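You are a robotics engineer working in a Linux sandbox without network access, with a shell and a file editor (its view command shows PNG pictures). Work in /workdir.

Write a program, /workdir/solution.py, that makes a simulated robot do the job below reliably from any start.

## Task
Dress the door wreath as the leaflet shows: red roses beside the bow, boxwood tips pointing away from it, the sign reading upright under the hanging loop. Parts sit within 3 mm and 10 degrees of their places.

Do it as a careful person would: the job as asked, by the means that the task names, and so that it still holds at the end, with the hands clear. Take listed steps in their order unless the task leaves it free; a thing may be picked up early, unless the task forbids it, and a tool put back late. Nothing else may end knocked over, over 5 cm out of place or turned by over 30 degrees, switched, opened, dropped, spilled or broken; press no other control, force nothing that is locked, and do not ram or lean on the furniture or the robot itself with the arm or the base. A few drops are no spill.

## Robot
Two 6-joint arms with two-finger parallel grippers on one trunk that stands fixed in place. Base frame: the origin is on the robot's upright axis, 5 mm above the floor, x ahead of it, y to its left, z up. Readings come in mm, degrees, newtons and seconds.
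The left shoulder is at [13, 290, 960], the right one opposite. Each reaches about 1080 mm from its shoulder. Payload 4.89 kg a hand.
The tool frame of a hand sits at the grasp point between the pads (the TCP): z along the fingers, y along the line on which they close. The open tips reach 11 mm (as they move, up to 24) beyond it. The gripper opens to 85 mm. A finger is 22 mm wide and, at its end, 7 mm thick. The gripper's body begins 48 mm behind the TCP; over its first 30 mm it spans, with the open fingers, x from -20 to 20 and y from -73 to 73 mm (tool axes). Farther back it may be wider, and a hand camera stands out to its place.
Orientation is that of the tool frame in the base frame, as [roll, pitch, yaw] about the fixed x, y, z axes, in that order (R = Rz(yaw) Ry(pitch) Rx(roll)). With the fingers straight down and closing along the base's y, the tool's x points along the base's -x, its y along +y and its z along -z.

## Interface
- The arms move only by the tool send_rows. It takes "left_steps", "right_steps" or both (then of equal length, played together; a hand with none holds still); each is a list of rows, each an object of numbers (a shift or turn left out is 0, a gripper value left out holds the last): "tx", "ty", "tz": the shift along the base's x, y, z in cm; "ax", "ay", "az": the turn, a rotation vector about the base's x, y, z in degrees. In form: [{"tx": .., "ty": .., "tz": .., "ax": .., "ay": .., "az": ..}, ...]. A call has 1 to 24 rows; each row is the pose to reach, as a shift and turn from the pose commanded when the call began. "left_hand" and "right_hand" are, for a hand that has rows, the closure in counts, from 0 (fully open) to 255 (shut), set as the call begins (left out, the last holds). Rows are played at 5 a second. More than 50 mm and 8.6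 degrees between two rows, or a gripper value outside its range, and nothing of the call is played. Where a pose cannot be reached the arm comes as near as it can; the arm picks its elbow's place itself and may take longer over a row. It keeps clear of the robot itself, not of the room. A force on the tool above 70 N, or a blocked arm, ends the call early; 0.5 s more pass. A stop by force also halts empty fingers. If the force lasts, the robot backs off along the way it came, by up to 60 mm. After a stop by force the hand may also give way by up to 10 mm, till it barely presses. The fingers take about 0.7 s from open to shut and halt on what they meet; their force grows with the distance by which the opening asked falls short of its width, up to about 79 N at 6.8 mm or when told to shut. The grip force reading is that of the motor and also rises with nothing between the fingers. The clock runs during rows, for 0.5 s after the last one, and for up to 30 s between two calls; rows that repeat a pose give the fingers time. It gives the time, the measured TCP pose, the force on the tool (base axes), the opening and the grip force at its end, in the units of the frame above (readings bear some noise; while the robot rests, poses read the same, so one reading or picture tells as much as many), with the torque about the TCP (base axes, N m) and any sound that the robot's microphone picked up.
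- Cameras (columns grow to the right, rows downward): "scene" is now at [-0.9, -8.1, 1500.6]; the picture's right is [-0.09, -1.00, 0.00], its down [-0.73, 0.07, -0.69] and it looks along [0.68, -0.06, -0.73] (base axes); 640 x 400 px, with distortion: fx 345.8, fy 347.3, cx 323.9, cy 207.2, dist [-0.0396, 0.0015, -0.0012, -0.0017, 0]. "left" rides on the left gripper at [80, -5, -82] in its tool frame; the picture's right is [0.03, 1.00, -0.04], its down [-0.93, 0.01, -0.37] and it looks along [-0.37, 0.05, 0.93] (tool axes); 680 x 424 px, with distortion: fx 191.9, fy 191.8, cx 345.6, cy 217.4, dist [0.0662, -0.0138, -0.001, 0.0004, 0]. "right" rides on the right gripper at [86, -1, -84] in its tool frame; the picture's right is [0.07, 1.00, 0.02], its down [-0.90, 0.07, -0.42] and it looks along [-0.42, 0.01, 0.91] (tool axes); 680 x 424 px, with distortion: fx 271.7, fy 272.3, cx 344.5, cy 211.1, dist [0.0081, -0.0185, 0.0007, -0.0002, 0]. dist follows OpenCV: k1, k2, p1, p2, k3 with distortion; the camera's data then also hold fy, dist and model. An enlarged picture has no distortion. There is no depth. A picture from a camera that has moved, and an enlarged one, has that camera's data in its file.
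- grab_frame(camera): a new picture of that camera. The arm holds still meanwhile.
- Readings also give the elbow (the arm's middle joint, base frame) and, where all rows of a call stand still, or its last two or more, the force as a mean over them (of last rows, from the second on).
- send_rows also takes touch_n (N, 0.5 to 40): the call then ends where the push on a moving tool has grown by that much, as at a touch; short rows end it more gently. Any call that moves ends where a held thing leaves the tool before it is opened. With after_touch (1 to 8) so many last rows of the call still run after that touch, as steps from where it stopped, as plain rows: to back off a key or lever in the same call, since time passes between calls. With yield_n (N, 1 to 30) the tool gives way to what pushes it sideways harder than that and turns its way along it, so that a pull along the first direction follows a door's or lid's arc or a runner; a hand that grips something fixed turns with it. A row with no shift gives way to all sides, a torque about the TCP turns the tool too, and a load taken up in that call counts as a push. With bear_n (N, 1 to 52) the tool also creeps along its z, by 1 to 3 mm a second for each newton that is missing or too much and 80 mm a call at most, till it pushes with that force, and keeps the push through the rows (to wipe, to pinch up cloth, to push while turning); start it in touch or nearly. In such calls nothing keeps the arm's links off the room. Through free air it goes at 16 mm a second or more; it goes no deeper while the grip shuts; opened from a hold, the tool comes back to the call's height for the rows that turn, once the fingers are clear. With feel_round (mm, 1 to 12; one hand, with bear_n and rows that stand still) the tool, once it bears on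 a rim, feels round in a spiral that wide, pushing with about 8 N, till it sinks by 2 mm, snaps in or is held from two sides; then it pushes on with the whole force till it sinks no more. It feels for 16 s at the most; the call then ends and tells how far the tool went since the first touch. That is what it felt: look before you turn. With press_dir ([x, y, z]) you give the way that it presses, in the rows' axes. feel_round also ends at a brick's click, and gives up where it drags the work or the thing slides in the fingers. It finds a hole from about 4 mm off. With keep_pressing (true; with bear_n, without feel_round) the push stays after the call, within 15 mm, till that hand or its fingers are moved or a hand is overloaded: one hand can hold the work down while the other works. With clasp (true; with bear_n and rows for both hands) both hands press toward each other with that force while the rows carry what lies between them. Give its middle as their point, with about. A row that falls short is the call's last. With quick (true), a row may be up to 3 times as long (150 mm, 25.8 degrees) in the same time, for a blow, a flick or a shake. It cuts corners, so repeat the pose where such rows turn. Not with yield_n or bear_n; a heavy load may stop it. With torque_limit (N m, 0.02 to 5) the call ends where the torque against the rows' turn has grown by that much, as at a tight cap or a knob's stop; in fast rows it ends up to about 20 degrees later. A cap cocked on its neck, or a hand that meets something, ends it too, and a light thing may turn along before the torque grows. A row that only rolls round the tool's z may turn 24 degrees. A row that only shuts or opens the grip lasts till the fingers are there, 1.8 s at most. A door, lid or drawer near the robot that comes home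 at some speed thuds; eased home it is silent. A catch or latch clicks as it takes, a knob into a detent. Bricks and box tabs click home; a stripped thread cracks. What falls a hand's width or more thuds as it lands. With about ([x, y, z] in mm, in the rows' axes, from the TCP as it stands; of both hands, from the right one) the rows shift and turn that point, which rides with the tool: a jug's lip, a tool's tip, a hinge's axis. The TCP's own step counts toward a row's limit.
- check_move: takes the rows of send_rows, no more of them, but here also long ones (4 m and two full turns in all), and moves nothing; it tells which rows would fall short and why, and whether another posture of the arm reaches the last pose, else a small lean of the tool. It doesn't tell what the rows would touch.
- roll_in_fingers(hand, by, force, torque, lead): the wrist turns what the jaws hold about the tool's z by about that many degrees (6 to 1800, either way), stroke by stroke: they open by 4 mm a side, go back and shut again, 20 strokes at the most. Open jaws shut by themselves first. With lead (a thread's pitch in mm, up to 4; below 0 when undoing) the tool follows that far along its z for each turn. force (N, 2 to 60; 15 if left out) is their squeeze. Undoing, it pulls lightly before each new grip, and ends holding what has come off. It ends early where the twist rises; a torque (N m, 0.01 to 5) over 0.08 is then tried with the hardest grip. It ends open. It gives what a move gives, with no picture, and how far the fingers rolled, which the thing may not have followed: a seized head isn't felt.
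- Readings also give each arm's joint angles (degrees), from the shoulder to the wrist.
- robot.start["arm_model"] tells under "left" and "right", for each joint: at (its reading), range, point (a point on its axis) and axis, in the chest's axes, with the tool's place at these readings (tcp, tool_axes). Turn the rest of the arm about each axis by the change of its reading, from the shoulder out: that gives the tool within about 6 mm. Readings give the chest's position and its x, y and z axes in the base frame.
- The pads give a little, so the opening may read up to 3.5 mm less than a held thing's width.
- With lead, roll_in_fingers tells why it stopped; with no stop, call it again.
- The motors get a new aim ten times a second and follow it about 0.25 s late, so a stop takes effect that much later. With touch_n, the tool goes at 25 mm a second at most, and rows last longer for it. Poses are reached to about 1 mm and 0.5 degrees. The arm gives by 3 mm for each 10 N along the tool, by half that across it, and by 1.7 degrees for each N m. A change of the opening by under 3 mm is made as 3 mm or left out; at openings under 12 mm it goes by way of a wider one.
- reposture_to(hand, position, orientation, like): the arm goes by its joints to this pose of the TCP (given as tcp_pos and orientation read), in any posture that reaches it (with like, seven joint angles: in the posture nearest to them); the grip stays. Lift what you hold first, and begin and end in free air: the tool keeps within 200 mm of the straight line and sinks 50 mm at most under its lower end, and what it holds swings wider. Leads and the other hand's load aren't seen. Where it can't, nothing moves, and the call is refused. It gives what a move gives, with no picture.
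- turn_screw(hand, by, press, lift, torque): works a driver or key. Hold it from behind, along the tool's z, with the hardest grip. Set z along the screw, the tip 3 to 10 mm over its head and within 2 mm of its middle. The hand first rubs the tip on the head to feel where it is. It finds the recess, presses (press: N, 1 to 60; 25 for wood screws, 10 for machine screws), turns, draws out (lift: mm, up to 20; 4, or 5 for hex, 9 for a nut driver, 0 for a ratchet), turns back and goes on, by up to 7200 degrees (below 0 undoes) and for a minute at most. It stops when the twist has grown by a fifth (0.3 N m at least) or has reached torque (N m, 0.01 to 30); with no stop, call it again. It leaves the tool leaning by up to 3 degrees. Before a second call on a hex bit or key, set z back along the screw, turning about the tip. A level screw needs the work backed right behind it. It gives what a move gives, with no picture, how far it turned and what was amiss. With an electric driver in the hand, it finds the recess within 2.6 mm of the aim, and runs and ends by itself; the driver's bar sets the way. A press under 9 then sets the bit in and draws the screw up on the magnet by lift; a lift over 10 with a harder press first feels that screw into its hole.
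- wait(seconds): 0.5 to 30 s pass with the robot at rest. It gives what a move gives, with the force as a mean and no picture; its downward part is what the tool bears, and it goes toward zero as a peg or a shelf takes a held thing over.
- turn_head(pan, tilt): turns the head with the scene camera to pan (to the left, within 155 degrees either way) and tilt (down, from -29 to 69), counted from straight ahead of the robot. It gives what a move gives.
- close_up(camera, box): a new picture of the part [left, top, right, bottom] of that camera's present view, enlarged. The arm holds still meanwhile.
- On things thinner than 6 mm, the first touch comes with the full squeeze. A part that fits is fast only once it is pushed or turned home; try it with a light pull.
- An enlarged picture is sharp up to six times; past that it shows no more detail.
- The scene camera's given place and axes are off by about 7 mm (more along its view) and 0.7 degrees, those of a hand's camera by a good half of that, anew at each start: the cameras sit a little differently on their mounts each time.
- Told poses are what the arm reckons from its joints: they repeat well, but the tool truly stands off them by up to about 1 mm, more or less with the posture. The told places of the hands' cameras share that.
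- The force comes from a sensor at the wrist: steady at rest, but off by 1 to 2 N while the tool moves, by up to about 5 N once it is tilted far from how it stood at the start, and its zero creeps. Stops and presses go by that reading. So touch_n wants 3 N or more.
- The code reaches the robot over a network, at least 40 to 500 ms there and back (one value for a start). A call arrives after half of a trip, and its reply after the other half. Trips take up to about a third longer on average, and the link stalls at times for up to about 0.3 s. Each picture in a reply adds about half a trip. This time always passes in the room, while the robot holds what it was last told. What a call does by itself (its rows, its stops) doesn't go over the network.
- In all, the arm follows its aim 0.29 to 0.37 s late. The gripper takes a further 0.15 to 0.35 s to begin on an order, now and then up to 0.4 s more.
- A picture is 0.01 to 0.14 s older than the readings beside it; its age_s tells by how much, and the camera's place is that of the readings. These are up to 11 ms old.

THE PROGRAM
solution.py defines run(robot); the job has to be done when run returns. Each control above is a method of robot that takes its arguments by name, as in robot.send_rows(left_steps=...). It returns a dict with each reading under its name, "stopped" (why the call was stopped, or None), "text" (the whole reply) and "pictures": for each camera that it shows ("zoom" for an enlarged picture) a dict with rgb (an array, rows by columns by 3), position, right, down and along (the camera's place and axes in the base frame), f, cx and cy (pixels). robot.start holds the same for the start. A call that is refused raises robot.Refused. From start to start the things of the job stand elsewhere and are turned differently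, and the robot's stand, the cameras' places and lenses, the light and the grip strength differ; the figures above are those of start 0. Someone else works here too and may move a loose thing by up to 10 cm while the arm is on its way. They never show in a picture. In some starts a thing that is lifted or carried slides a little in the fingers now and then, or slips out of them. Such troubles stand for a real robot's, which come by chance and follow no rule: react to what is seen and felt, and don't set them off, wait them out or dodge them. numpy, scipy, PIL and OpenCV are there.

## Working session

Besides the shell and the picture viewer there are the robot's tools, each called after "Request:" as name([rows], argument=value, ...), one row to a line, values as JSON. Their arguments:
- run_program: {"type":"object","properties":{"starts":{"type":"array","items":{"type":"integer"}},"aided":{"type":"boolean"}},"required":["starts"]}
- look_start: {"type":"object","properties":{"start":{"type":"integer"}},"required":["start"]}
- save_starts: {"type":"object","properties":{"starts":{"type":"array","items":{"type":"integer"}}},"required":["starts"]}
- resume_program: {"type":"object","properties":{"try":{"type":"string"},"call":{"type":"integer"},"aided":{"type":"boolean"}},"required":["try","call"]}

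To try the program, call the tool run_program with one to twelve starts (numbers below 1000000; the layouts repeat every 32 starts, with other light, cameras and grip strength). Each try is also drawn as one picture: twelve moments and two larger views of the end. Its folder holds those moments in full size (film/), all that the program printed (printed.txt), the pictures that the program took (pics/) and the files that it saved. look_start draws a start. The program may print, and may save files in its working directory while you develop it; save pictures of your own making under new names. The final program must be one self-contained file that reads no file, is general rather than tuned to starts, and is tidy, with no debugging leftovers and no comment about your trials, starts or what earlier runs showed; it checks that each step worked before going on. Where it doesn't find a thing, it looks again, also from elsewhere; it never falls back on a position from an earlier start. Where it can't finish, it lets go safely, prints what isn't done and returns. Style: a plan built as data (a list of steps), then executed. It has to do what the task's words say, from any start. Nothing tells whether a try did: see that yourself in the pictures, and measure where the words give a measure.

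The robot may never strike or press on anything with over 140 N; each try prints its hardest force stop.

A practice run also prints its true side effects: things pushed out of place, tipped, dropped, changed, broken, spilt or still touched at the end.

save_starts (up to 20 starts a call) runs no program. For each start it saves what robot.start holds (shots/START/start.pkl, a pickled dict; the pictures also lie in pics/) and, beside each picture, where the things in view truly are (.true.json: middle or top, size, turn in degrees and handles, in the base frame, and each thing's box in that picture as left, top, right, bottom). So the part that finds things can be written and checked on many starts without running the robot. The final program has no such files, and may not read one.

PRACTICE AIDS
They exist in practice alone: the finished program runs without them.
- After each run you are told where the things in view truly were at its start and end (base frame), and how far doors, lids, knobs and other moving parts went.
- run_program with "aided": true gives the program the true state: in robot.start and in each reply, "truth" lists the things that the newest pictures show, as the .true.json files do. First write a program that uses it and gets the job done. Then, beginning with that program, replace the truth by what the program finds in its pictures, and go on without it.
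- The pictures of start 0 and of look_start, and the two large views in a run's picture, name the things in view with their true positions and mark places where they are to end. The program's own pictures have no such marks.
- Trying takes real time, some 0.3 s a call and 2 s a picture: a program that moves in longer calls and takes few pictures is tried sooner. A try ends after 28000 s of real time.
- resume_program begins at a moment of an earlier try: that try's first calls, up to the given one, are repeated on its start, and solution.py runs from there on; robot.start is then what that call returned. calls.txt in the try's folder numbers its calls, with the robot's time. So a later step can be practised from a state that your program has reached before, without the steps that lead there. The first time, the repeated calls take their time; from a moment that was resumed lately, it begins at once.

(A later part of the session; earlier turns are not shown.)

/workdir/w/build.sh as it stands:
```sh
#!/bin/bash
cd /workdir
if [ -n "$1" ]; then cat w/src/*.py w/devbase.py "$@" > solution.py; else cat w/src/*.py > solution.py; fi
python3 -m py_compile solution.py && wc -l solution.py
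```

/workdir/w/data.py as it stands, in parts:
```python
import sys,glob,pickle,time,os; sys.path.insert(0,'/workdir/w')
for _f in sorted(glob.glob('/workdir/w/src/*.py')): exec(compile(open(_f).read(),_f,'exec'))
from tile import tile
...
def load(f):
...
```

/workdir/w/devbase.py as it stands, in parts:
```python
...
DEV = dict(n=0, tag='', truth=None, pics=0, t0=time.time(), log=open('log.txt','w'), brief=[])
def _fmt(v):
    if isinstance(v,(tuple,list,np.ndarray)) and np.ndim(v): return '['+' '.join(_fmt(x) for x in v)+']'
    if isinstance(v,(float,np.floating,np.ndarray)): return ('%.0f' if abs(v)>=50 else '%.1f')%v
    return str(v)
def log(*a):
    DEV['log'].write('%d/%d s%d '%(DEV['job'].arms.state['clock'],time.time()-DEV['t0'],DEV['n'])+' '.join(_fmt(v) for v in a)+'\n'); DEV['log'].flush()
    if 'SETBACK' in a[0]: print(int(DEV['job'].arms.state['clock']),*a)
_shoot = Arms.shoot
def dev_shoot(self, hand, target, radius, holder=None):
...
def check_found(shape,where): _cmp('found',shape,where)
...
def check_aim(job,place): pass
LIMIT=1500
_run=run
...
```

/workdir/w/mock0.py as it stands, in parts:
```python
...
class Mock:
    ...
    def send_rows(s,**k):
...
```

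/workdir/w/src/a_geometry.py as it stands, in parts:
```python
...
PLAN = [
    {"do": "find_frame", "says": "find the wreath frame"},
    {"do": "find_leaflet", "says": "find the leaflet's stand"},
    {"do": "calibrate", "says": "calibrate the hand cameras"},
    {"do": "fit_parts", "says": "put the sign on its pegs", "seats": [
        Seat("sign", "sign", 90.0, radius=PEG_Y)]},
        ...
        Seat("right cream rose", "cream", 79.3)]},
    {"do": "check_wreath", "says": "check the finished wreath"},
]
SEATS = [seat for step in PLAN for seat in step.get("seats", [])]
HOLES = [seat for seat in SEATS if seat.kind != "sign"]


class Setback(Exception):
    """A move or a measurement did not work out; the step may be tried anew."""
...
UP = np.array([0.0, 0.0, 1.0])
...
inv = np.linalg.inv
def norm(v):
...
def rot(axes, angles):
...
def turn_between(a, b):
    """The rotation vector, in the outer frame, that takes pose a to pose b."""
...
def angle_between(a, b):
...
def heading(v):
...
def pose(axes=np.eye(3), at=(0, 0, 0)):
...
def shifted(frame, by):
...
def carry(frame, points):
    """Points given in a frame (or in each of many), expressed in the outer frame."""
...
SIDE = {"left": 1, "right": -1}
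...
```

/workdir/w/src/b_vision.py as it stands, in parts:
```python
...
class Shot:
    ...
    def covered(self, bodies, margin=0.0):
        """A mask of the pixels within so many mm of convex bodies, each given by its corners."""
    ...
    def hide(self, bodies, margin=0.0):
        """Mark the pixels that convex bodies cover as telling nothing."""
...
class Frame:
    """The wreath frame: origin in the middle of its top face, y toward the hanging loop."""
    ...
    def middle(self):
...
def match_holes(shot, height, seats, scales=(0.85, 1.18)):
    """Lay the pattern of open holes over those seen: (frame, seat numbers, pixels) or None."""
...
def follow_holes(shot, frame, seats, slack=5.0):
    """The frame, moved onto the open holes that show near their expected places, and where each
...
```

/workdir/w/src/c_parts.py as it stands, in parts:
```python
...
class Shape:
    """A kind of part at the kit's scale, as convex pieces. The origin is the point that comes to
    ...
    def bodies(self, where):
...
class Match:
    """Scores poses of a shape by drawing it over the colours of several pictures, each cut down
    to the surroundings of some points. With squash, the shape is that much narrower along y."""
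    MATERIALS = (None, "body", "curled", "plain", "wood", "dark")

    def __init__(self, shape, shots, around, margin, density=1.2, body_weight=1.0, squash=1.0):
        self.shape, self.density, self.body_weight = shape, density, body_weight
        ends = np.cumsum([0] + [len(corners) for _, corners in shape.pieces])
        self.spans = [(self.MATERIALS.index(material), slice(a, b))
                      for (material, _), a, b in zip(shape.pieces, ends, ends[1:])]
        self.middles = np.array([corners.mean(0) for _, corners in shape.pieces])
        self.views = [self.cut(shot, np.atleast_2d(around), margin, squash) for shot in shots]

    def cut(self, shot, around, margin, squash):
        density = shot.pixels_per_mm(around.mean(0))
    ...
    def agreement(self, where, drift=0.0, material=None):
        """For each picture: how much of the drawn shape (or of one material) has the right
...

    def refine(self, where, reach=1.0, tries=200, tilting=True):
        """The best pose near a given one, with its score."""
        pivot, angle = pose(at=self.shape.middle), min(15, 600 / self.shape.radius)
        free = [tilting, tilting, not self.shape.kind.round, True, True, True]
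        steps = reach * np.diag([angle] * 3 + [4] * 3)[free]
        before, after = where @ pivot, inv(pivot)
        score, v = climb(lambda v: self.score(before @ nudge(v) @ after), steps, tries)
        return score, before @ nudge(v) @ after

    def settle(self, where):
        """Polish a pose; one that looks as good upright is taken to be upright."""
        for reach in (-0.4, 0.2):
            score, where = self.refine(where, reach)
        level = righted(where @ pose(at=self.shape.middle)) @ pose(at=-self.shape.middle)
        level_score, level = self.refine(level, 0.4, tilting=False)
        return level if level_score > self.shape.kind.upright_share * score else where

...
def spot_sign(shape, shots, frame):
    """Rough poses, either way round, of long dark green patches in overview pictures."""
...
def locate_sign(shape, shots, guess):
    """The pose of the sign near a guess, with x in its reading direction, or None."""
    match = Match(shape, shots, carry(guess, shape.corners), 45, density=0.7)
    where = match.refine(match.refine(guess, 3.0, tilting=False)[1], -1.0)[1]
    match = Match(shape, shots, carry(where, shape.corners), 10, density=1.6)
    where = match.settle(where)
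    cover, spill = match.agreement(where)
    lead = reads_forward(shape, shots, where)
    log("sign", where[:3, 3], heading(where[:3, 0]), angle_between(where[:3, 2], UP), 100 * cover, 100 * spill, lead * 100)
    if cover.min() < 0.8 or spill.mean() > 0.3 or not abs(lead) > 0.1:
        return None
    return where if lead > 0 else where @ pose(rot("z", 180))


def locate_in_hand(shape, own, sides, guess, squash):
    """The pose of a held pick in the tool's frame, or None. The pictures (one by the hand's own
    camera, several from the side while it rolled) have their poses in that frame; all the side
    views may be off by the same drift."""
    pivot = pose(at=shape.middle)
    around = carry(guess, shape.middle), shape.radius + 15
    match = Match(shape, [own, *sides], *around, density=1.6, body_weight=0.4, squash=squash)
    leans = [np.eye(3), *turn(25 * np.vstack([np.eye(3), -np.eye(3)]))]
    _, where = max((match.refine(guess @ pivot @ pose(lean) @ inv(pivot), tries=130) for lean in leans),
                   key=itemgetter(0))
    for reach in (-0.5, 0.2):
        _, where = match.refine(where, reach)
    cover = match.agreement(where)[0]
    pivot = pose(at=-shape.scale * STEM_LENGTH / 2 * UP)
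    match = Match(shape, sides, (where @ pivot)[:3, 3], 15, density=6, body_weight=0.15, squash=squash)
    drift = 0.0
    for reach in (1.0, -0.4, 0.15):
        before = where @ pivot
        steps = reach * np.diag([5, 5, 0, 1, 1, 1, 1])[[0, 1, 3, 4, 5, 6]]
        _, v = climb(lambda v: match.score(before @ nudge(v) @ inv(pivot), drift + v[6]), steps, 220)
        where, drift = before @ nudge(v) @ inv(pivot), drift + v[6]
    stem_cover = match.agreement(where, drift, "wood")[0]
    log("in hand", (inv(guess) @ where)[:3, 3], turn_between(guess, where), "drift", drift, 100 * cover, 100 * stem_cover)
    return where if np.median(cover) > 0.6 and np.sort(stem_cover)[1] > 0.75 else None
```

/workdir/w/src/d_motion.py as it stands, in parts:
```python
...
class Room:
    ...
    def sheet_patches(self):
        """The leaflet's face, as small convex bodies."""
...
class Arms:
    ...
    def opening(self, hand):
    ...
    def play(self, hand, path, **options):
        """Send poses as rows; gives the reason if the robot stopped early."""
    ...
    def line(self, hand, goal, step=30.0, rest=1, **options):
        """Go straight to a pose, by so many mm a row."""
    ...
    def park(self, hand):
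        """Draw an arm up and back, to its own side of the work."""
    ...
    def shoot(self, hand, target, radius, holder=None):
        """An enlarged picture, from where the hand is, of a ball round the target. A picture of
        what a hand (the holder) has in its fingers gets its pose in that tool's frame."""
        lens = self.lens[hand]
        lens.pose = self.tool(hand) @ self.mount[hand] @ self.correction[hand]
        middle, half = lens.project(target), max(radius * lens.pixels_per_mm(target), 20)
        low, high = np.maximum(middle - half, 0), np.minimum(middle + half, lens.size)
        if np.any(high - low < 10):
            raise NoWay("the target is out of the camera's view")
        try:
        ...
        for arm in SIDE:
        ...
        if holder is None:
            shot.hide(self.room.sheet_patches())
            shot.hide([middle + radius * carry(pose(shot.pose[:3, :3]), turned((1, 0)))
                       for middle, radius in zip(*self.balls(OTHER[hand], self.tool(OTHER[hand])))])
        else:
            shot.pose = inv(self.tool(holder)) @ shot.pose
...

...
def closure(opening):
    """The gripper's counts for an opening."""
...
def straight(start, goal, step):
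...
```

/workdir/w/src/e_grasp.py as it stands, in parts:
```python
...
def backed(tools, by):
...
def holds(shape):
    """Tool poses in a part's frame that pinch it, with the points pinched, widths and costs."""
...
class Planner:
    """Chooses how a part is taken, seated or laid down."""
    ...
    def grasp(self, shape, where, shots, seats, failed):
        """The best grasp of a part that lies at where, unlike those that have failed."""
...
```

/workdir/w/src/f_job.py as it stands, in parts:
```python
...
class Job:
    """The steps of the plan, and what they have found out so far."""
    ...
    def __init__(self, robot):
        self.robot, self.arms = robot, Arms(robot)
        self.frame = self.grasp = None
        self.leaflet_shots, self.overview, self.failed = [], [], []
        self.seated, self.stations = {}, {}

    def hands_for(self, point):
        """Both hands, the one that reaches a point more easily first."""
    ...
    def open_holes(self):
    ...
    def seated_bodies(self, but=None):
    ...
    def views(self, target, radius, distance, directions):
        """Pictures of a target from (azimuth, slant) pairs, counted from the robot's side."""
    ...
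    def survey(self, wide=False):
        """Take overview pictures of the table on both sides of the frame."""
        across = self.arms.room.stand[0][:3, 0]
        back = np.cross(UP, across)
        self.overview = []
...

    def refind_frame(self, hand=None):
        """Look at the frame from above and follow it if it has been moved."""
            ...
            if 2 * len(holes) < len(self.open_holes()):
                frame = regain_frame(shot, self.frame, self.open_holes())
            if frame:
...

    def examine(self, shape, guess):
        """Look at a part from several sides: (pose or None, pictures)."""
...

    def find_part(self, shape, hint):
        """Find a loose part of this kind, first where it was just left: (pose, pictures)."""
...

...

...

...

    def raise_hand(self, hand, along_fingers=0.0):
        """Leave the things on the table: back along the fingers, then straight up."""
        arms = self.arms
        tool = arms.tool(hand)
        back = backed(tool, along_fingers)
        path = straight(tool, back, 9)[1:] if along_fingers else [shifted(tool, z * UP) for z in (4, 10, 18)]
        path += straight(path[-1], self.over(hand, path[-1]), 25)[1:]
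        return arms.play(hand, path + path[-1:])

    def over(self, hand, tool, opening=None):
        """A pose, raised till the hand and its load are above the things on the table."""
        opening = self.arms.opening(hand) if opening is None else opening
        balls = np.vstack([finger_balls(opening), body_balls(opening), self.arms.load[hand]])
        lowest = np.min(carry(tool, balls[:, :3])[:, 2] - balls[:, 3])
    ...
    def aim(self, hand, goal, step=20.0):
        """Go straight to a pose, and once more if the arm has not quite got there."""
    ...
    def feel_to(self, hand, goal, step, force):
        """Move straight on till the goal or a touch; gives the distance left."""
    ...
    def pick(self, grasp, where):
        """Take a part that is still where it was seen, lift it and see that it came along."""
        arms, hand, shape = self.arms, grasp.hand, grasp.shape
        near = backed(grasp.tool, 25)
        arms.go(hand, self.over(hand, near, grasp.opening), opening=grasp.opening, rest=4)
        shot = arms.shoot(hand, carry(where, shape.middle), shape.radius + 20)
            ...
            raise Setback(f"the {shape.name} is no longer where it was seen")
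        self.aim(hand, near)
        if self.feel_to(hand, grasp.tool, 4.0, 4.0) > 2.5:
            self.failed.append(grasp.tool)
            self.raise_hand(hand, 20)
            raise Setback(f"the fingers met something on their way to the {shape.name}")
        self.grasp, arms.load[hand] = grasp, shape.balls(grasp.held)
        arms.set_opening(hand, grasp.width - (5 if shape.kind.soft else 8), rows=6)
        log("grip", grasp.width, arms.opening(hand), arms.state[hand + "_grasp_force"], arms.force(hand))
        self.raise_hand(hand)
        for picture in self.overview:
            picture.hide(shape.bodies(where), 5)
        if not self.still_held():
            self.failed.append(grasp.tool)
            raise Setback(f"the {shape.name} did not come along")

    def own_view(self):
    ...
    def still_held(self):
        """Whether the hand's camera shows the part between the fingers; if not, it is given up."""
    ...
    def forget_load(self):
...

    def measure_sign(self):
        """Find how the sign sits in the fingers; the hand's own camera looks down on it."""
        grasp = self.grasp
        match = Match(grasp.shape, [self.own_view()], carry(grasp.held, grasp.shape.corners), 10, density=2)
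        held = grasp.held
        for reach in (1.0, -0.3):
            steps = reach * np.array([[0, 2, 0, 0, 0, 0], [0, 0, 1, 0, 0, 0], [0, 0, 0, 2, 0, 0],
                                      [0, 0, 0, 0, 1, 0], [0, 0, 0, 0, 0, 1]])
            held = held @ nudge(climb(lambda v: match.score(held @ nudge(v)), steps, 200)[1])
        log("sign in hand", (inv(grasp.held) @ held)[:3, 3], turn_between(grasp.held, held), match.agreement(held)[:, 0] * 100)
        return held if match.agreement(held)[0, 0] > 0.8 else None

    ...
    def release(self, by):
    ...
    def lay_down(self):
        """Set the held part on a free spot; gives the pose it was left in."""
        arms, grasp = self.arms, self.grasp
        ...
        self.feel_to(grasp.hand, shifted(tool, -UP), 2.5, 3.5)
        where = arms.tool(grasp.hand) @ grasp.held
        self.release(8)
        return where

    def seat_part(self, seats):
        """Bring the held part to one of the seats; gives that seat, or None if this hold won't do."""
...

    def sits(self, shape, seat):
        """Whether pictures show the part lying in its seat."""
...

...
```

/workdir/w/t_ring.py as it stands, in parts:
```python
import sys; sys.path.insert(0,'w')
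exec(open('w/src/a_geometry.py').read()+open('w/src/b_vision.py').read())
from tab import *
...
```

View /workdir/runs/011_start4/film.png

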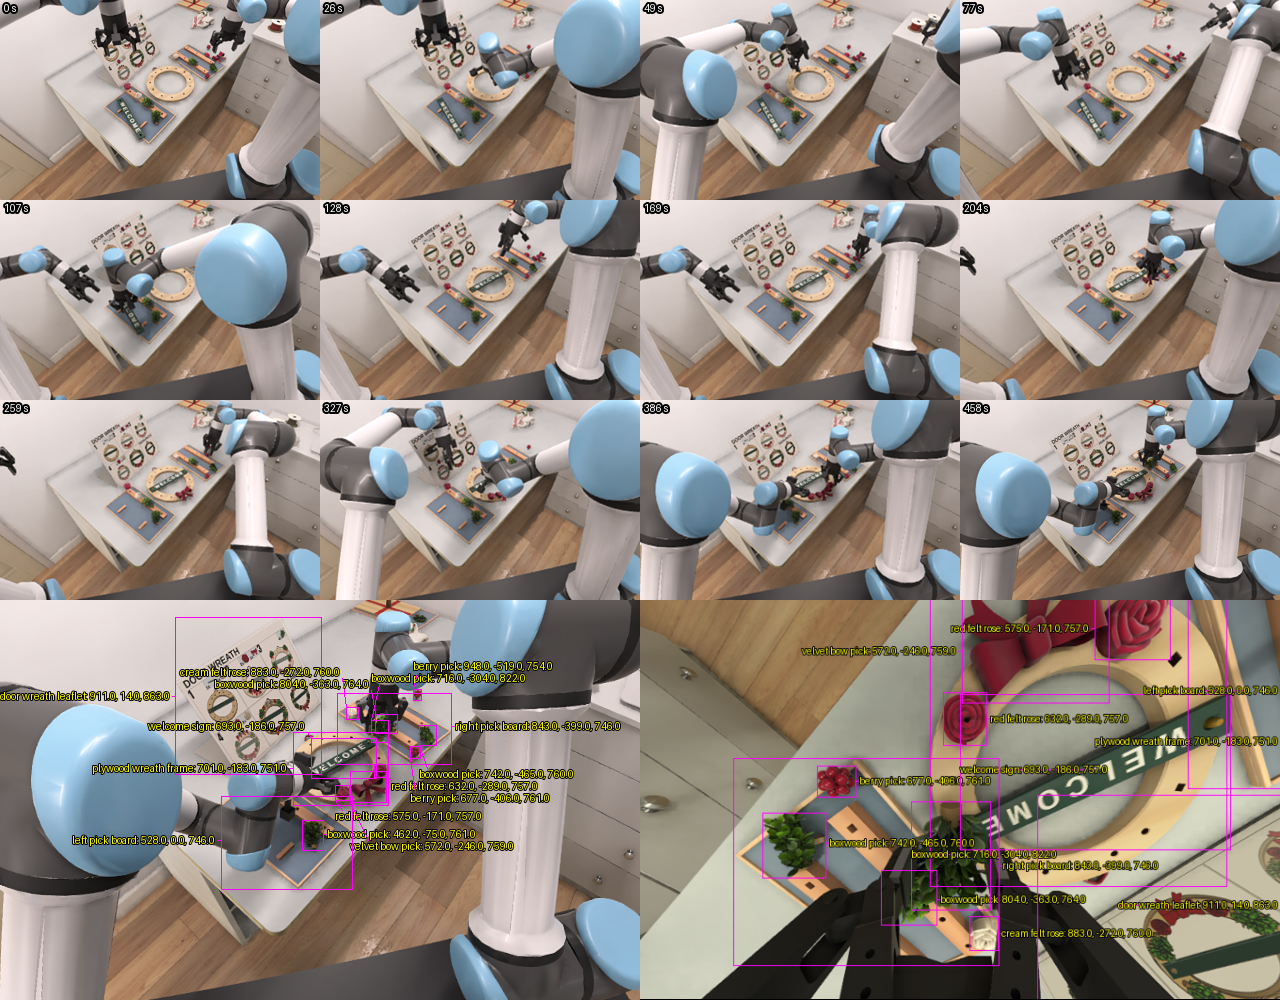

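```bash
cd /workdir; ls runs/011_start3 | grep -v '^s[0-9]'; grep -n "" runs/011_start3/calls.txt | sed -n 118,130p | cut -c1-250; du -sh runs/011_start3; df -h /workdir | tail -1
```

```text
calls.txt
film
film.png
log.txt
pics
printed.txt
solution.py
118:118 246.2 s send_rows
119:119 248.4 s send_rows
120:120 249.9 s send_rows
121:121 250.3 s close_up
122:122 253.9 s send_rows
123:123 255.9 s send_rows
124:124 256.2 s close_up
125:125 258.2 s send_rows
126:126 258.6 s close_up
127:127 261.0 s send_rows
128:128 261.4 s close_up
129:129 263.8 s send_rows
130:130 264.1 s close_up
81M	runs/011_start3
/dev/vda        252G  2.4G   79G   3% /
```

```bash
cd /workdir; cat > w/show.py <<'E'
#!/usr/bin/env python3
# show.py run ncols width n1 n2 ... -> w/a.png ; prints truth of held/target part
import sys,pickle,cv2,numpy as np
run=sys.argv[1]; nc=int(sys.argv[2]); W=int(sys.argv[3]); ims=[]
ns=[]
for a in sys.argv[4:]:
    if '-' in a: ns+=range(int(a.split('-')[0]),int(a.split('-')[1])+1)
    else: ns.append(int(a))
for n in ns:
    d=pickle.load(open(f'/workdir/runs/{run}/s{n:03d}.pkl','rb')); im=cv2.imdecode(d['png'],1)[...,::-1]
    im=cv2.resize(im,(W,int(W*423/680)),interpolation=cv2.INTER_AREA); cv2.putText(im,f"{n} {d['tag']}",(3,13),0,.45,(0,255,255),1); ims.append(im)
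    if d['truth']:
        t=min(d['truth'],key=lambda t:np.linalg.norm(np.array(t['centre'])-d['target'])); print(n,d['clock'],t['name'],t['centre'],t['tilt'],t['yaw'],'open',{k:round(v,1) for k,v in d['opening'].items()})
while len(ims)%nc: ims.append(0*ims[0])
cv2.imwrite('/workdir/w/a.png',np.vstack([np.hstack(ims[i:i+nc]) for i in range(0,len(ims),nc)]))
E
chmod +x w/show.py; w/show.py 011_start3 3 400 45 46 53 62 63 80
```

```text
45 239.9 red felt rose [975.0, -495.0, 760.0] 0 151.0 open {'left': 85.0, 'right': 45.3}
46 249.9 red felt rose [974.0, -495.0, 760.0] 1 150.0 open {'left': 85.0, 'right': 27.6}
53 266.5 welcome sign [651.0, -243.0, 765.0] 0 -72.0 open {'left': 85.0, 'right': 27.6}
62 318.5 red felt rose [974.0, -495.0, 760.0] 1 150.0 open {'left': 85.0, 'right': 45.3}
63 329.1 red felt rose [973.0, -494.0, 760.0] 1 149.0 open {'left': 85.0, 'right': 27.1}
80 408.2 red felt rose [687.0, 8.0, 828.0] 0 -140.0 open {'left': 28.1, 'right': 85.0}
```

View /workdir/w/a.png

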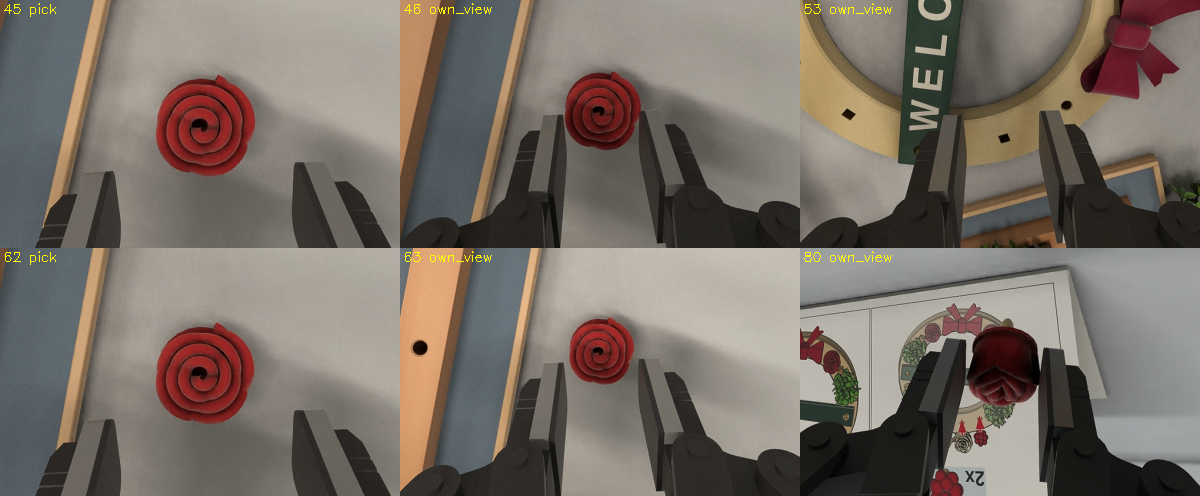

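```bash
cd /workdir; cat > w/dev_exp.py <<'E'
def run(robot):
    h='right'
    def rep(tag,r):
        t=[t for t in r.get('truth',[]) if 'red' in t['name']]
        print(tag,r['clock'],r[h+'_width'],r[h+'_grasp_force'],(r['stopped'] or '')[:60],t[0]['centre'] if t else '')
    for w in (27,22,17,12,0):
        r=robot.send_rows(right_steps=[{}],right_hand=closure(w)); rep(w,r)
        for i in range(4): rep('  ',robot.wait(seconds=0.5))
        robot.close_up(camera=h,box=[220,200,480,420])
        r=robot.send_rows(right_steps=[{}],right_hand=closure(45)); rep('open',r)
        robot.wait(seconds=1)
E
w/build.sh w/dev_exp.py
```

```text
2124 solution.py
```

Request:
resume_program(try="011_start3", call=118)

```text
start 3: the program ran to its end; ended at 304 s after 40 calls; force stops 0; side effects: the hand isn't clear of wreath red0; picture: runs/012_start3/film.png
truly, at the start (base frame, mm): plywood wreath frame middle [659.0, -242.0, 759.0], turned -72.0 degrees; boxwood pick middle [690.0, -518.0, 761.0], turned -124.0 degrees; boxwood pick middle [409.0, -168.0, 768.0], turned -100.0 degrees; boxwood pick middle [801.0, -419.0, 771.0], turned 47.0 degrees; boxwood pick middle [512.0, -80.0, 771.0], turned 46.0 degrees; red felt rose middle [975.0, -495.0, 760.0], turned 151.0 degrees; red felt rose middle [687.0, 8.0, 760.0], turned -140.0 degrees; cream felt rose middle [926.0, -364.0, 771.0], turned 0.0 degrees; cream felt rose middle [536.0, -6.0, 767.0], turned 14.0 degrees; berry pick middle [845.0, -371.0, 770.0], turned -43.0 degrees; berry pick middle [833.0, -642.0, 762.0], turned 113.0 degrees; velvet bow pick middle [836.0, -528.0, 771.0], turned 47.0 degrees; welcome sign middle [456.0, 6.0, 765.0], turned -146.0 degrees;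 left pick board middle [487.0, -38.0, 755.0], turned -44.0 degrees; right pick board middle [844.0, -441.0, 755.0], turned -43.0 degrees; door wreath leaflet middle [912.0, -48.0, 874.0], turned -50.0 degrees
truly, at the end (base frame, mm): plywood wreath frame middle [658.0, -241.0, 759.0], turned -72.0 degrees; boxwood pick middle [690.0, -518.0, 761.0], turned -124.0 degrees; boxwood pick middle [409.0, -168.0, 768.0], turned -100.0 degrees; boxwood pick middle [801.0, -419.0, 771.0], turned 47.0 degrees; boxwood pick middle [512.0, -80.0, 771.0], turned 46.0 degrees; red felt rose middle [976.0, -495.0, 760.0], turned 147.0 degrees; red felt rose middle [687.0, 8.0, 760.0], turned -140.0 degrees; cream felt rose middle [926.0, -364.0, 771.0], turned 0.0 degrees; cream felt rose middle [536.0, -6.0, 767.0], turned 14.0 degrees; berry pick middle [845.0, -371.0, 770.0], turned -43.0 degrees; berry pick middle [833.0, -642.0, 762.0], turned 113.0 degrees; velvet bow pick middle [534.0, -282.0, 766.0], turned -73.0 degrees; welcome sign middle [651.0, -243.0, 765.0], turned -72.0 degrees; right pick board middle [844.0, -441.0, 755.0], turned -43.0 degrees; left pick board middle [487.0, -38.0, 755.0], turned -44.0 degrees; door wreath leaflet middle [912.0, -48.0, 874.0], turned -50.0 degrees
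27 247.7 23.9 18.4  
   249.0 26.9 17.0  
   250.3 22.3 12.9  
   251.7 28.8 3.5  
   253.0 28.8 3.0  
open 255.2 45.3 0.1  
22 259.2 24.4 8.4  
   260.5 24.4 8.5  
   261.9 24.4 9.0  
   263.3 24.4 8.3  
   264.6 24.4 8.3  
open 266.8 45.3 0.0  
17 271.2 22.1 15.6  
   272.5 22.1 16.0  
   273.8 21.6 15.9  
   275.2 21.6 15.8  
   276.5 21.6 16.5  
open 278.7 44.9 0.1  
12 282.2 20.5 22.7  
   283.6 19.6 30.3  
   284.9 19.6 30.6  
   286.2 19.6 30.4  
   287.6 19.6 31.4  
open 289.8 45.3 0.0  
0 294.3 20.0 27.3  
   295.6 20.0 26.7  
   297.0 20.0 27.2  
   298.4 20.0 27.2  
   299.8 20.0 27.3  
open 301.8 44.9 0.0
```

```bash
cd /workdir; ls runs/012_start3/pics | head -20; python3 w/tile.py w/a.png 5 260 runs/012_start3/pics/*zoom.png
```

```text
154_zoom.json
154_zoom.png
162_zoom.json
162_zoom.png
171_zoom.json
171_zoom.png
180_zoom.json
180_zoom.png
189_zoom.json
189_zoom.png
```

View /workdir/w/a.png

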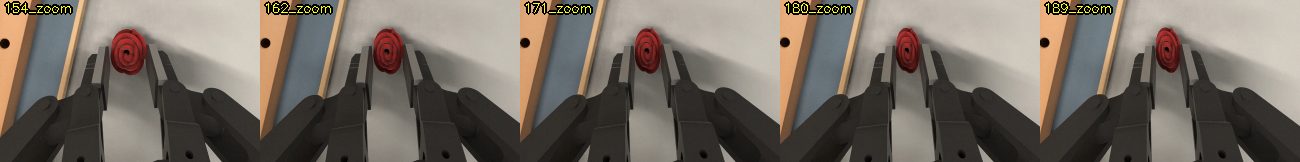

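```bash
cd /workdir; w/show.py 011_start4 3 450 22-25 38 40
```

```text
22 106.2 welcome sign [492.0, 49.0, 806.0] 0 -160.0 open {'left': 85.0, 'right': 32.6}
23 111.7 plywood wreath frame [700.0, -185.0, 751.0] 0 -64.0 open {'left': 85.0, 'right': 32.6}
24 127.5 welcome sign [692.0, -186.0, 757.0] 0 -64.0 open {'left': 85.0, 'right': 85.0}
25 131.6 welcome sign [692.0, -186.0, 757.0] 0 -64.0 open {'left': 85.0, 'right': 85.0}
38 205.2 velvet bow pick [587.0, -279.0, 846.0] 1 -63.0 open {'left': 85.0, 'right': 17.7}
40 225.9 velvet bow pick [571.0, -247.0, 759.0] 0 -63.0 open {'left': 85.0, 'right': 84.7}
```

View /workdir/w/a.png

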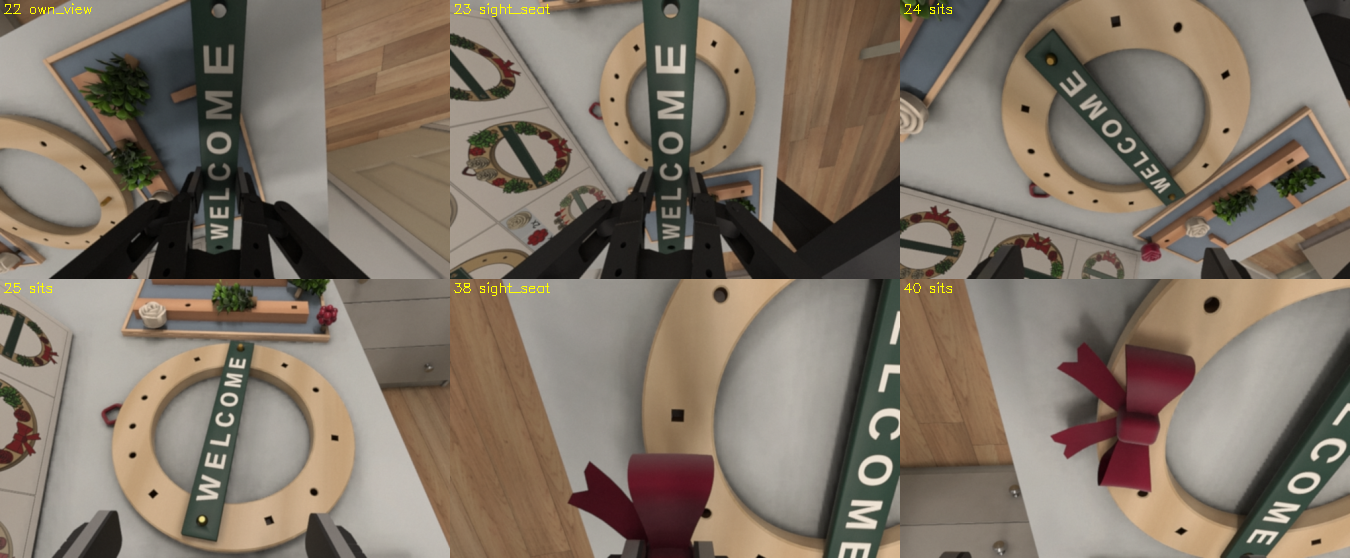

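```bash
cd /workdir; cat > w/ed.py <<'E'
import re
def sub(f,a,b,n=1):
    p='/workdir/w/'+(f if f.endswith('.py') else 'src/'+{'a':'a_geometry','b':'b_vision','c':'c_parts','d':'d_motion','e':'e_grasp','f':'f_job'}[f]+'.py'); s=open(p).read()
    assert s.count(a)==n or (n==0 and a in s),(f,a[:60],s.count(a)); open(p,'w').write(s.replace(a,b))
def fn(f,name,new):
    """replace a def (method or function) by name"""
    p='/workdir/w/src/'+{'a':'a_geometry','b':'b_vision','c':'c_parts','d':'d_motion','e':'e_grasp','f':'f_job'}[f]+'.py'; L=open(p).read().split('\n')
    I=[i for i,l in enumerate(L) if re.match(r'\s*def '+name+r'\(',l)]; assert len(I)==1,(name,I); i=I[0]; ind=len(L[i])-len(L[i].lstrip()); j=i+1
    while j<len(L) and (not L[j].strip() or len(L[j])-len(L[j].lstrip())>ind): j+=1
    k=j
    while not L[k-1].strip(): k-=1
    open(p,'w').write('\n'.join(L[:i]+new.strip('\n').split('\n')+L[k:] if new else L[:i]+L[j:]))
E
cd w; python3 - <<'E'
from ed import *
# --- Match.refine with freedoms
sub('c','''    MATERIALS = (None, "body", "curled", "plain", "wood", "dark")
''','''    MATERIALS = (None, "body", "curled", "plain", "wood", "dark")
    # Which of a pose's turns (about x, y, z) and shifts (along x, y, z) may change.
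    LOOSE, PINCHED, UPRIGHT, FLAT = [0, 1, 2, 3, 4, 5], [1, 2, 3, 4, 5], [2, 3, 4, 5], [2, 3, 4]
''')
sub('c','def refine(self, where, reach=1.0, tries=200, tilting=True):','def refine(self, where, reach=1.0, tries=200, free=LOOSE):')
sub('c','        free = [tilting, tilting, not self.shape.kind.round, True, True, True]\n','        free = [axis for axis in free if axis != 2 or not self.shape.kind.round]\n')
sub('c','self.refine(level, 0.4, tilting=False)','self.refine(level, 0.4, free=self.UPRIGHT)')
sub('c','match.refine(guess, 3.0, tilting=False)','match.refine(guess, 3.0, free=Match.UPRIGHT)')
sub('c','''def locate_in_hand(''','''def frame_under_sign(shape, shot, frame):
    """The frame, moved to where a picture shows the sign that lies on it, or None."""
    was = frame.seat(SIGN_SEAT)
    for guess in spot_sign(shape, [shot], frame):
        twist = (heading(guess[:3, 0]) - heading(was[:3, 0]) + 90) % 180 - 90
        where = pose(rot("z", twist) @ was[:3, :3], (*guess[:2, 3], was[2, 3]))
        match = Match(shape, [shot], carry(where, shape.corners), 40)
        for reach in (2.0, -0.5):
            _, where = match.refine(where, reach, free=Match.FLAT)
        if match.agreement(where)[0, 0] > 0.8:
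            return Frame(where @ inv(was) @ frame.pose, frame.scale)
    return None


def locate_in_hand(''')
fn('b','regain_frame','')
sub('a','''SEATS = [seat for step in PLAN for seat in step.get("seats", [])]
HOLES = [seat for seat in SEATS if seat.kind != "sign"]
''','''SIGN_SEAT, *HOLES = [seat for step in PLAN for seat in step.get("seats", [])]
''')
sub('a','''    {"do": "check_wreath", "says": "check the finished wreath"},
''','''    {"do": "check_wreath", "says": "check the finished wreath"},
    {"do": "withdraw", "says": "take the hands away"},
''')
# --- gripping
fn('d','set_opening','''
    def set_opening(self, hand, opening):
        self.play(hand, [self.tool(hand)], **{hand + "_hand": closure(opening)})
        self.state = self.robot.wait(seconds=0.5)

    def gripping(self, hand, force=3.0):
        return self.state[hand + "_grasp_force"] > force and self.opening(hand) > 4

    def grip(self, hand, opening):
        """Shut the fingers to an opening, and a little more till they hold firmly."""
        for less in (0, 4, 8):
            self.set_opening(hand, opening - less)
            if self.gripping(hand, 10.0):
                return
''')
# --- job
sub('f','''        self.frame = self.grasp = None
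        self.leaflet_shots, self.overview, self.failed = [], [], []''','''        self.frame = self.grasp = self.hint = None
        self.leaflet_shots, self.overview, self.failed = [], [], []''')
sub('f','''        across = self.arms.room.stand[0][:3, 0]
''','''        if self.seated:
            self.refind_frame()
        across = self.arms.room.stand[0][:3, 0]
''')
fn('f','refind_frame','''
    def refind_frame(self):
        """Look at the frame from above and follow it if it has been moved."""
        for view in [(0, 5), (90, 25), (-90, 25)]:
            shot, = self.views(self.frame.middle, 250, 350, [view])
            if SIGN_SEAT in self.seated:
                frame = frame_under_sign(self.seated[SIGN_SEAT], shot, self.frame)
            else:
                match = match_holes(shot, self.frame.middle[2], HOLES)
                frame = match and Frame(match[0].pose, self.frame.scale)
            if frame:
                frame, holes = follow_holes(shot, frame, self.open_holes())
                log("frame", frame.middle - self.frame.middle, turn_between(self.frame.pose, frame.pose)[2], len(holes))
                self.frame = frame
                return
        raise Setback("the frame is not where it was")
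''')
fn('f','find_part','''
    def guesses(self, shape):
        """Where a loose part of this kind may be: where it was just left, then what the last
        overview shows, then what a new and at last a wider overview shows."""
        spot = spot_sign if shape.name == "sign" else spot_picks
        hint, self.hint, tried = self.hint, None, []
        if hint is not None:
            yield hint
        for renew in (False, True):
            if renew:
                self.survey()
            untried = [guess for guess in spot(shape, self.overview, self.frame)
                       if all(norm((guess - other)[:2, 3]) > 25 for other in tried)]
            tried += untried[:2]
            yield from untried[:2]
        self.survey(wide=True)
        yield from spot(shape, self.overview, self.frame)

    def find_part(self, shape):
        """Find a loose part of this kind: (pose, pictures)."""
        if not self.overview:
            self.survey()
        for guess in self.guesses(shape):
            log("guess", shape.name, carry(guess, shape.middle))
            with suppress(NoWay):
                where, shots = self.examine(shape, guess)
                if where is not None:
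                    return where, shots
        raise Setback(f"no loose {shape.name} in view")
''')
fn('f','raise_hand','''
    def raise_hand(self, hand, along_fingers=0.0):
        """Leave the things on the table: back along the fingers, then straight up."""
        arms = self.arms
        tool = arms.tool(hand)
        if along_fingers:
            path = straight(tool, backed(tool, along_fingers), 9)[1:]
        else:
            path = [shifted(tool, z * UP) for z in (4, 10, 18)]
        top = self.over(hand, path[-1])
        if arms.play(hand, path + straight(path[-1], top, 25)[1:] + [top]):
            arms.line(hand, self.over(hand, arms.tool(hand)), step=15)
''')
sub('f','''            self.failed.append(grasp.tool)
            self.raise_hand(hand, 20)
''','''            self.raise_hand(hand, 20)
''')
sub('f','''        self.aim(hand, near)
''','''        self.aim(hand, near)
        self.failed.append(grasp.tool)
''')
sub('f','''        near = backed(grasp.tool, 25)
''','''        near, self.hint = backed(grasp.tool, 25), where
''')
sub('f','''        arms.set_opening(hand, grasp.width - (5 if shape.kind.soft else 8), rows=6)
''','''        arms.grip(hand, 0.55 * grasp.width if shape.kind.soft else grasp.width - 4)
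''')
sub('f','''        for picture in self.overview:
            picture.hide(shape.bodies(where), 5)
        if not self.still_held():
            self.failed.append(grasp.tool)
            raise Setback(f"the {shape.name} did not come along")
''','''        if not arms.gripping(hand):
            self.forget_load()
            raise Setback(f"the {shape.name} did not come along")
        self.hint = None
        for picture in self.overview:
            picture.hide(shape.bodies(where), 5)
''')
fn('f','still_held','')
fn('f','measure_sign','''
    def measure_sign(self):
        """Find how the sign sits in the fingers; the hand's own camera looks down on it."""
        shape, held = self.grasp.shape, self.grasp.held
        match = Match(shape, [self.own_view()], carry(held, shape.corners), 20, density=2)
        for reach in (0.5, -0.2):
            _, held = match.refine(held, reach, free=Match.PINCHED)
        log("sign in hand", (inv(self.grasp.held) @ held)[:3, 3], turn_between(self.grasp.held, held), match.agreement(held)[:, 0] * 100)
        return held if match.agreement(held)[0, 0] > 0.8 else None
''')
sub('f','''            if not self.still_held():
                raise Setback(f"the {grasp.shape.name} slipped''','''            if not self.arms.gripping(grasp.hand):
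                raise Setback(f"the {grasp.shape.name} slipped''')
sub('f','''        """Set the held part on a free spot; gives the pose it was left in."""''','''        """Set the held part on a free spot."""''')
sub('f','''        where = arms.tool(grasp.hand) @ grasp.held
        self.release(8)
        return where
''','''        self.hint = arms.tool(grasp.hand) @ grasp.held
        self.release(8)
''')
s=open('src/f_job.py').read(); i=s.index('    def sits(self')
open('src/f_job.py','w').write(s[:i]+'''    def misfit(self, shape, seat, shots):
        """How far pictures show a part to be off its seat, as a share of what is allowed."""
        place = self.frame.seat(seat)
        for shot in shots:
            shot.screened = shot.covered(self.seated_bodies(but=seat))
        match = Match(shape, shots, carry(place, shape.corners), 15, density=1.6)
        where = match.settle(place)
        cover = match.agreement(where)[0]
        miss = carry(where, shape.middle) - carry(place, shape.middle)
        twist = 0 if shape.kind.round else turn_between(place, where)[2]
        lean = angle_between(where[:3, 2], UP)
        log("sits", seat.name, miss, twist, lean, cover * 100)
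        return max(2 * (cover.min() < 0.6), norm(miss[:2]) / 6, miss[2] / 3.5, abs(twist) / 9,
                   lean / (2.5 if shape.name == "sign" else 14))

    def sits(self, shape, seat, share=1.0):
        """Whether close pictures show the part in its seat, within a share of what is allowed."""
        for again in (False, True):
            if again:
                self.refind_frame()
            shots = self.views(carry(self.frame.seat(seat), shape.middle), shape.radius + 45,
                               150 + shape.radius, [(115, 35), (0, 35), (-115, 35)])
            self.frame, _ = follow_holes(shots[-1], self.frame, self.open_holes())
            if self.misfit(shape, seat, shots) < share:
                return True
        return False

    # ---- dressing the wreath

    def fit_part(self, shape, seats, share):
        """Try once to bring a loose part into one of the seats."""
        self.recover()
        where, shots = self.find_part(shape)
        check_found(shape, where)
        planner = Planner(self.arms, self.frame, self.overview, self.seated_bodies())
        self.pick(planner.grasp(shape, where, shots, seats, self.failed), where)
        seat = self.seat_part(seats) if self.grasp.direct else None
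        if seat is None:
            self.lay_down()
            raise Setback(f"the {shape.name} has to be taken another way")
        if not self.sits(shape, seat, share):
            self.hint = self.frame.seat(seat)
            raise Setback(f"the {seat.name} does not sit right")
        self.seated[seat] = shape

    def fit_parts(self, step):
        """Fill the step's seats, one part after the other."""
        shape = Shape(step["seats"][0].kind, self.frame.scale)
        while seats := [seat for seat in step["seats"] if seat not in self.seated]:
            self.failed = []
            for tries in range(1, self.TRIES_PER_PART + 1):
                try:
                    self.fit_part(shape, seats, share=0.75 if tries < 4 else 1.0)
                    break
                except Setback as setback:
                    log("SETBACK", setback)
                    if tries == self.TRIES_PER_PART:
                        raise

    def recover(self):
        """Get both hands above the things on the table, and put down what one still holds."""
        arms = self.arms
        for hand in SIDE:
            if self.over(hand, arms.tool(hand))[2, 3] > arms.tool(hand)[2, 3] + 6:
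                self.raise_hand(hand)
        if self.grasp and arms.gripping(self.grasp.hand):
            self.lay_down()
        elif self.grasp:
            self.forget_load()
            self.overview = []

    def check_wreath(self, step):
        """Look the whole wreath over, and fit again what has been knocked out of place."""
        self.refind_frame()
        shots = self.views(self.frame.middle, 160, 280, [(115, 30), (0, 30), (-115, 30)])
        for seat, shape in list(self.seated.items()):
            if self.misfit(shape, seat, shots) > 0.65 and not self.sits(shape, seat, 0.85):
                del self.seated[seat]
        for seat in (SIGN_SEAT, *HOLES):
            self.hint = self.frame.seat(seat)
            self.fit_parts({"seats": [seat]})

    def withdraw(self, step):
        for hand in self.hands_for(self.arms.room.middle):
            self.arms.park(hand)

    def give_up(self):
        """Leave nothing in the hands, and get them out of the way."""
        if self.frame is None:
            return
        with suppress(Setback):
            self.recover()
        with suppress(Setback):
            if self.grasp:
                tool = self.arms.tool(self.grasp.hand)
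                self.feel_to(self.grasp.hand, shifted(tool, (self.frame.table - tool[2, 3]) * UP), 5, 4)
                self.release(8)
            self.withdraw(None)


def run(robot):
    job = Job(robot)
    for number, step in enumerate(PLAN):
        for _ in range(2):
            try:
                getattr(job, step["do"])(step)
                break
            except Setback as setback:
                reason = setback
                log("STEP SETBACK", setback)
        else:
            job.give_up()
            print(f"Stopped: {reason}. Not done: "
                  + "; ".join(later["says"] for later in PLAN[number:]) + ".")
            return
    print("The wreath is dressed.")
''')
# the hand's own load is hidden in table pictures
sub('d','''            shot.hide(self.room.sheet_patches())
''','''            shot.hide(self.room.sheet_patches())
            if len(self.load[hand]):
                shot.hide([carry(self.tool(hand), self.load[hand][:, :3])], 4)
''')
sub('devbase.py',"LIMIT=1500","LIMIT=2400")
sub('devbase.py',"""    if 'SETBACK' in a[0]: print(int(DEV['job'].arms.state['clock']),*a)\n""","")
sub('devbase.py',"def _fmt(v):\n","def _fmt(v):\n    if isinstance(v,str) and v.startswith('stopped in'): return v.split(':',1)[1][:30]\n")
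E
cd ..; w/build.sh w/dev_full.py
```

```text
2170 solution.py
```

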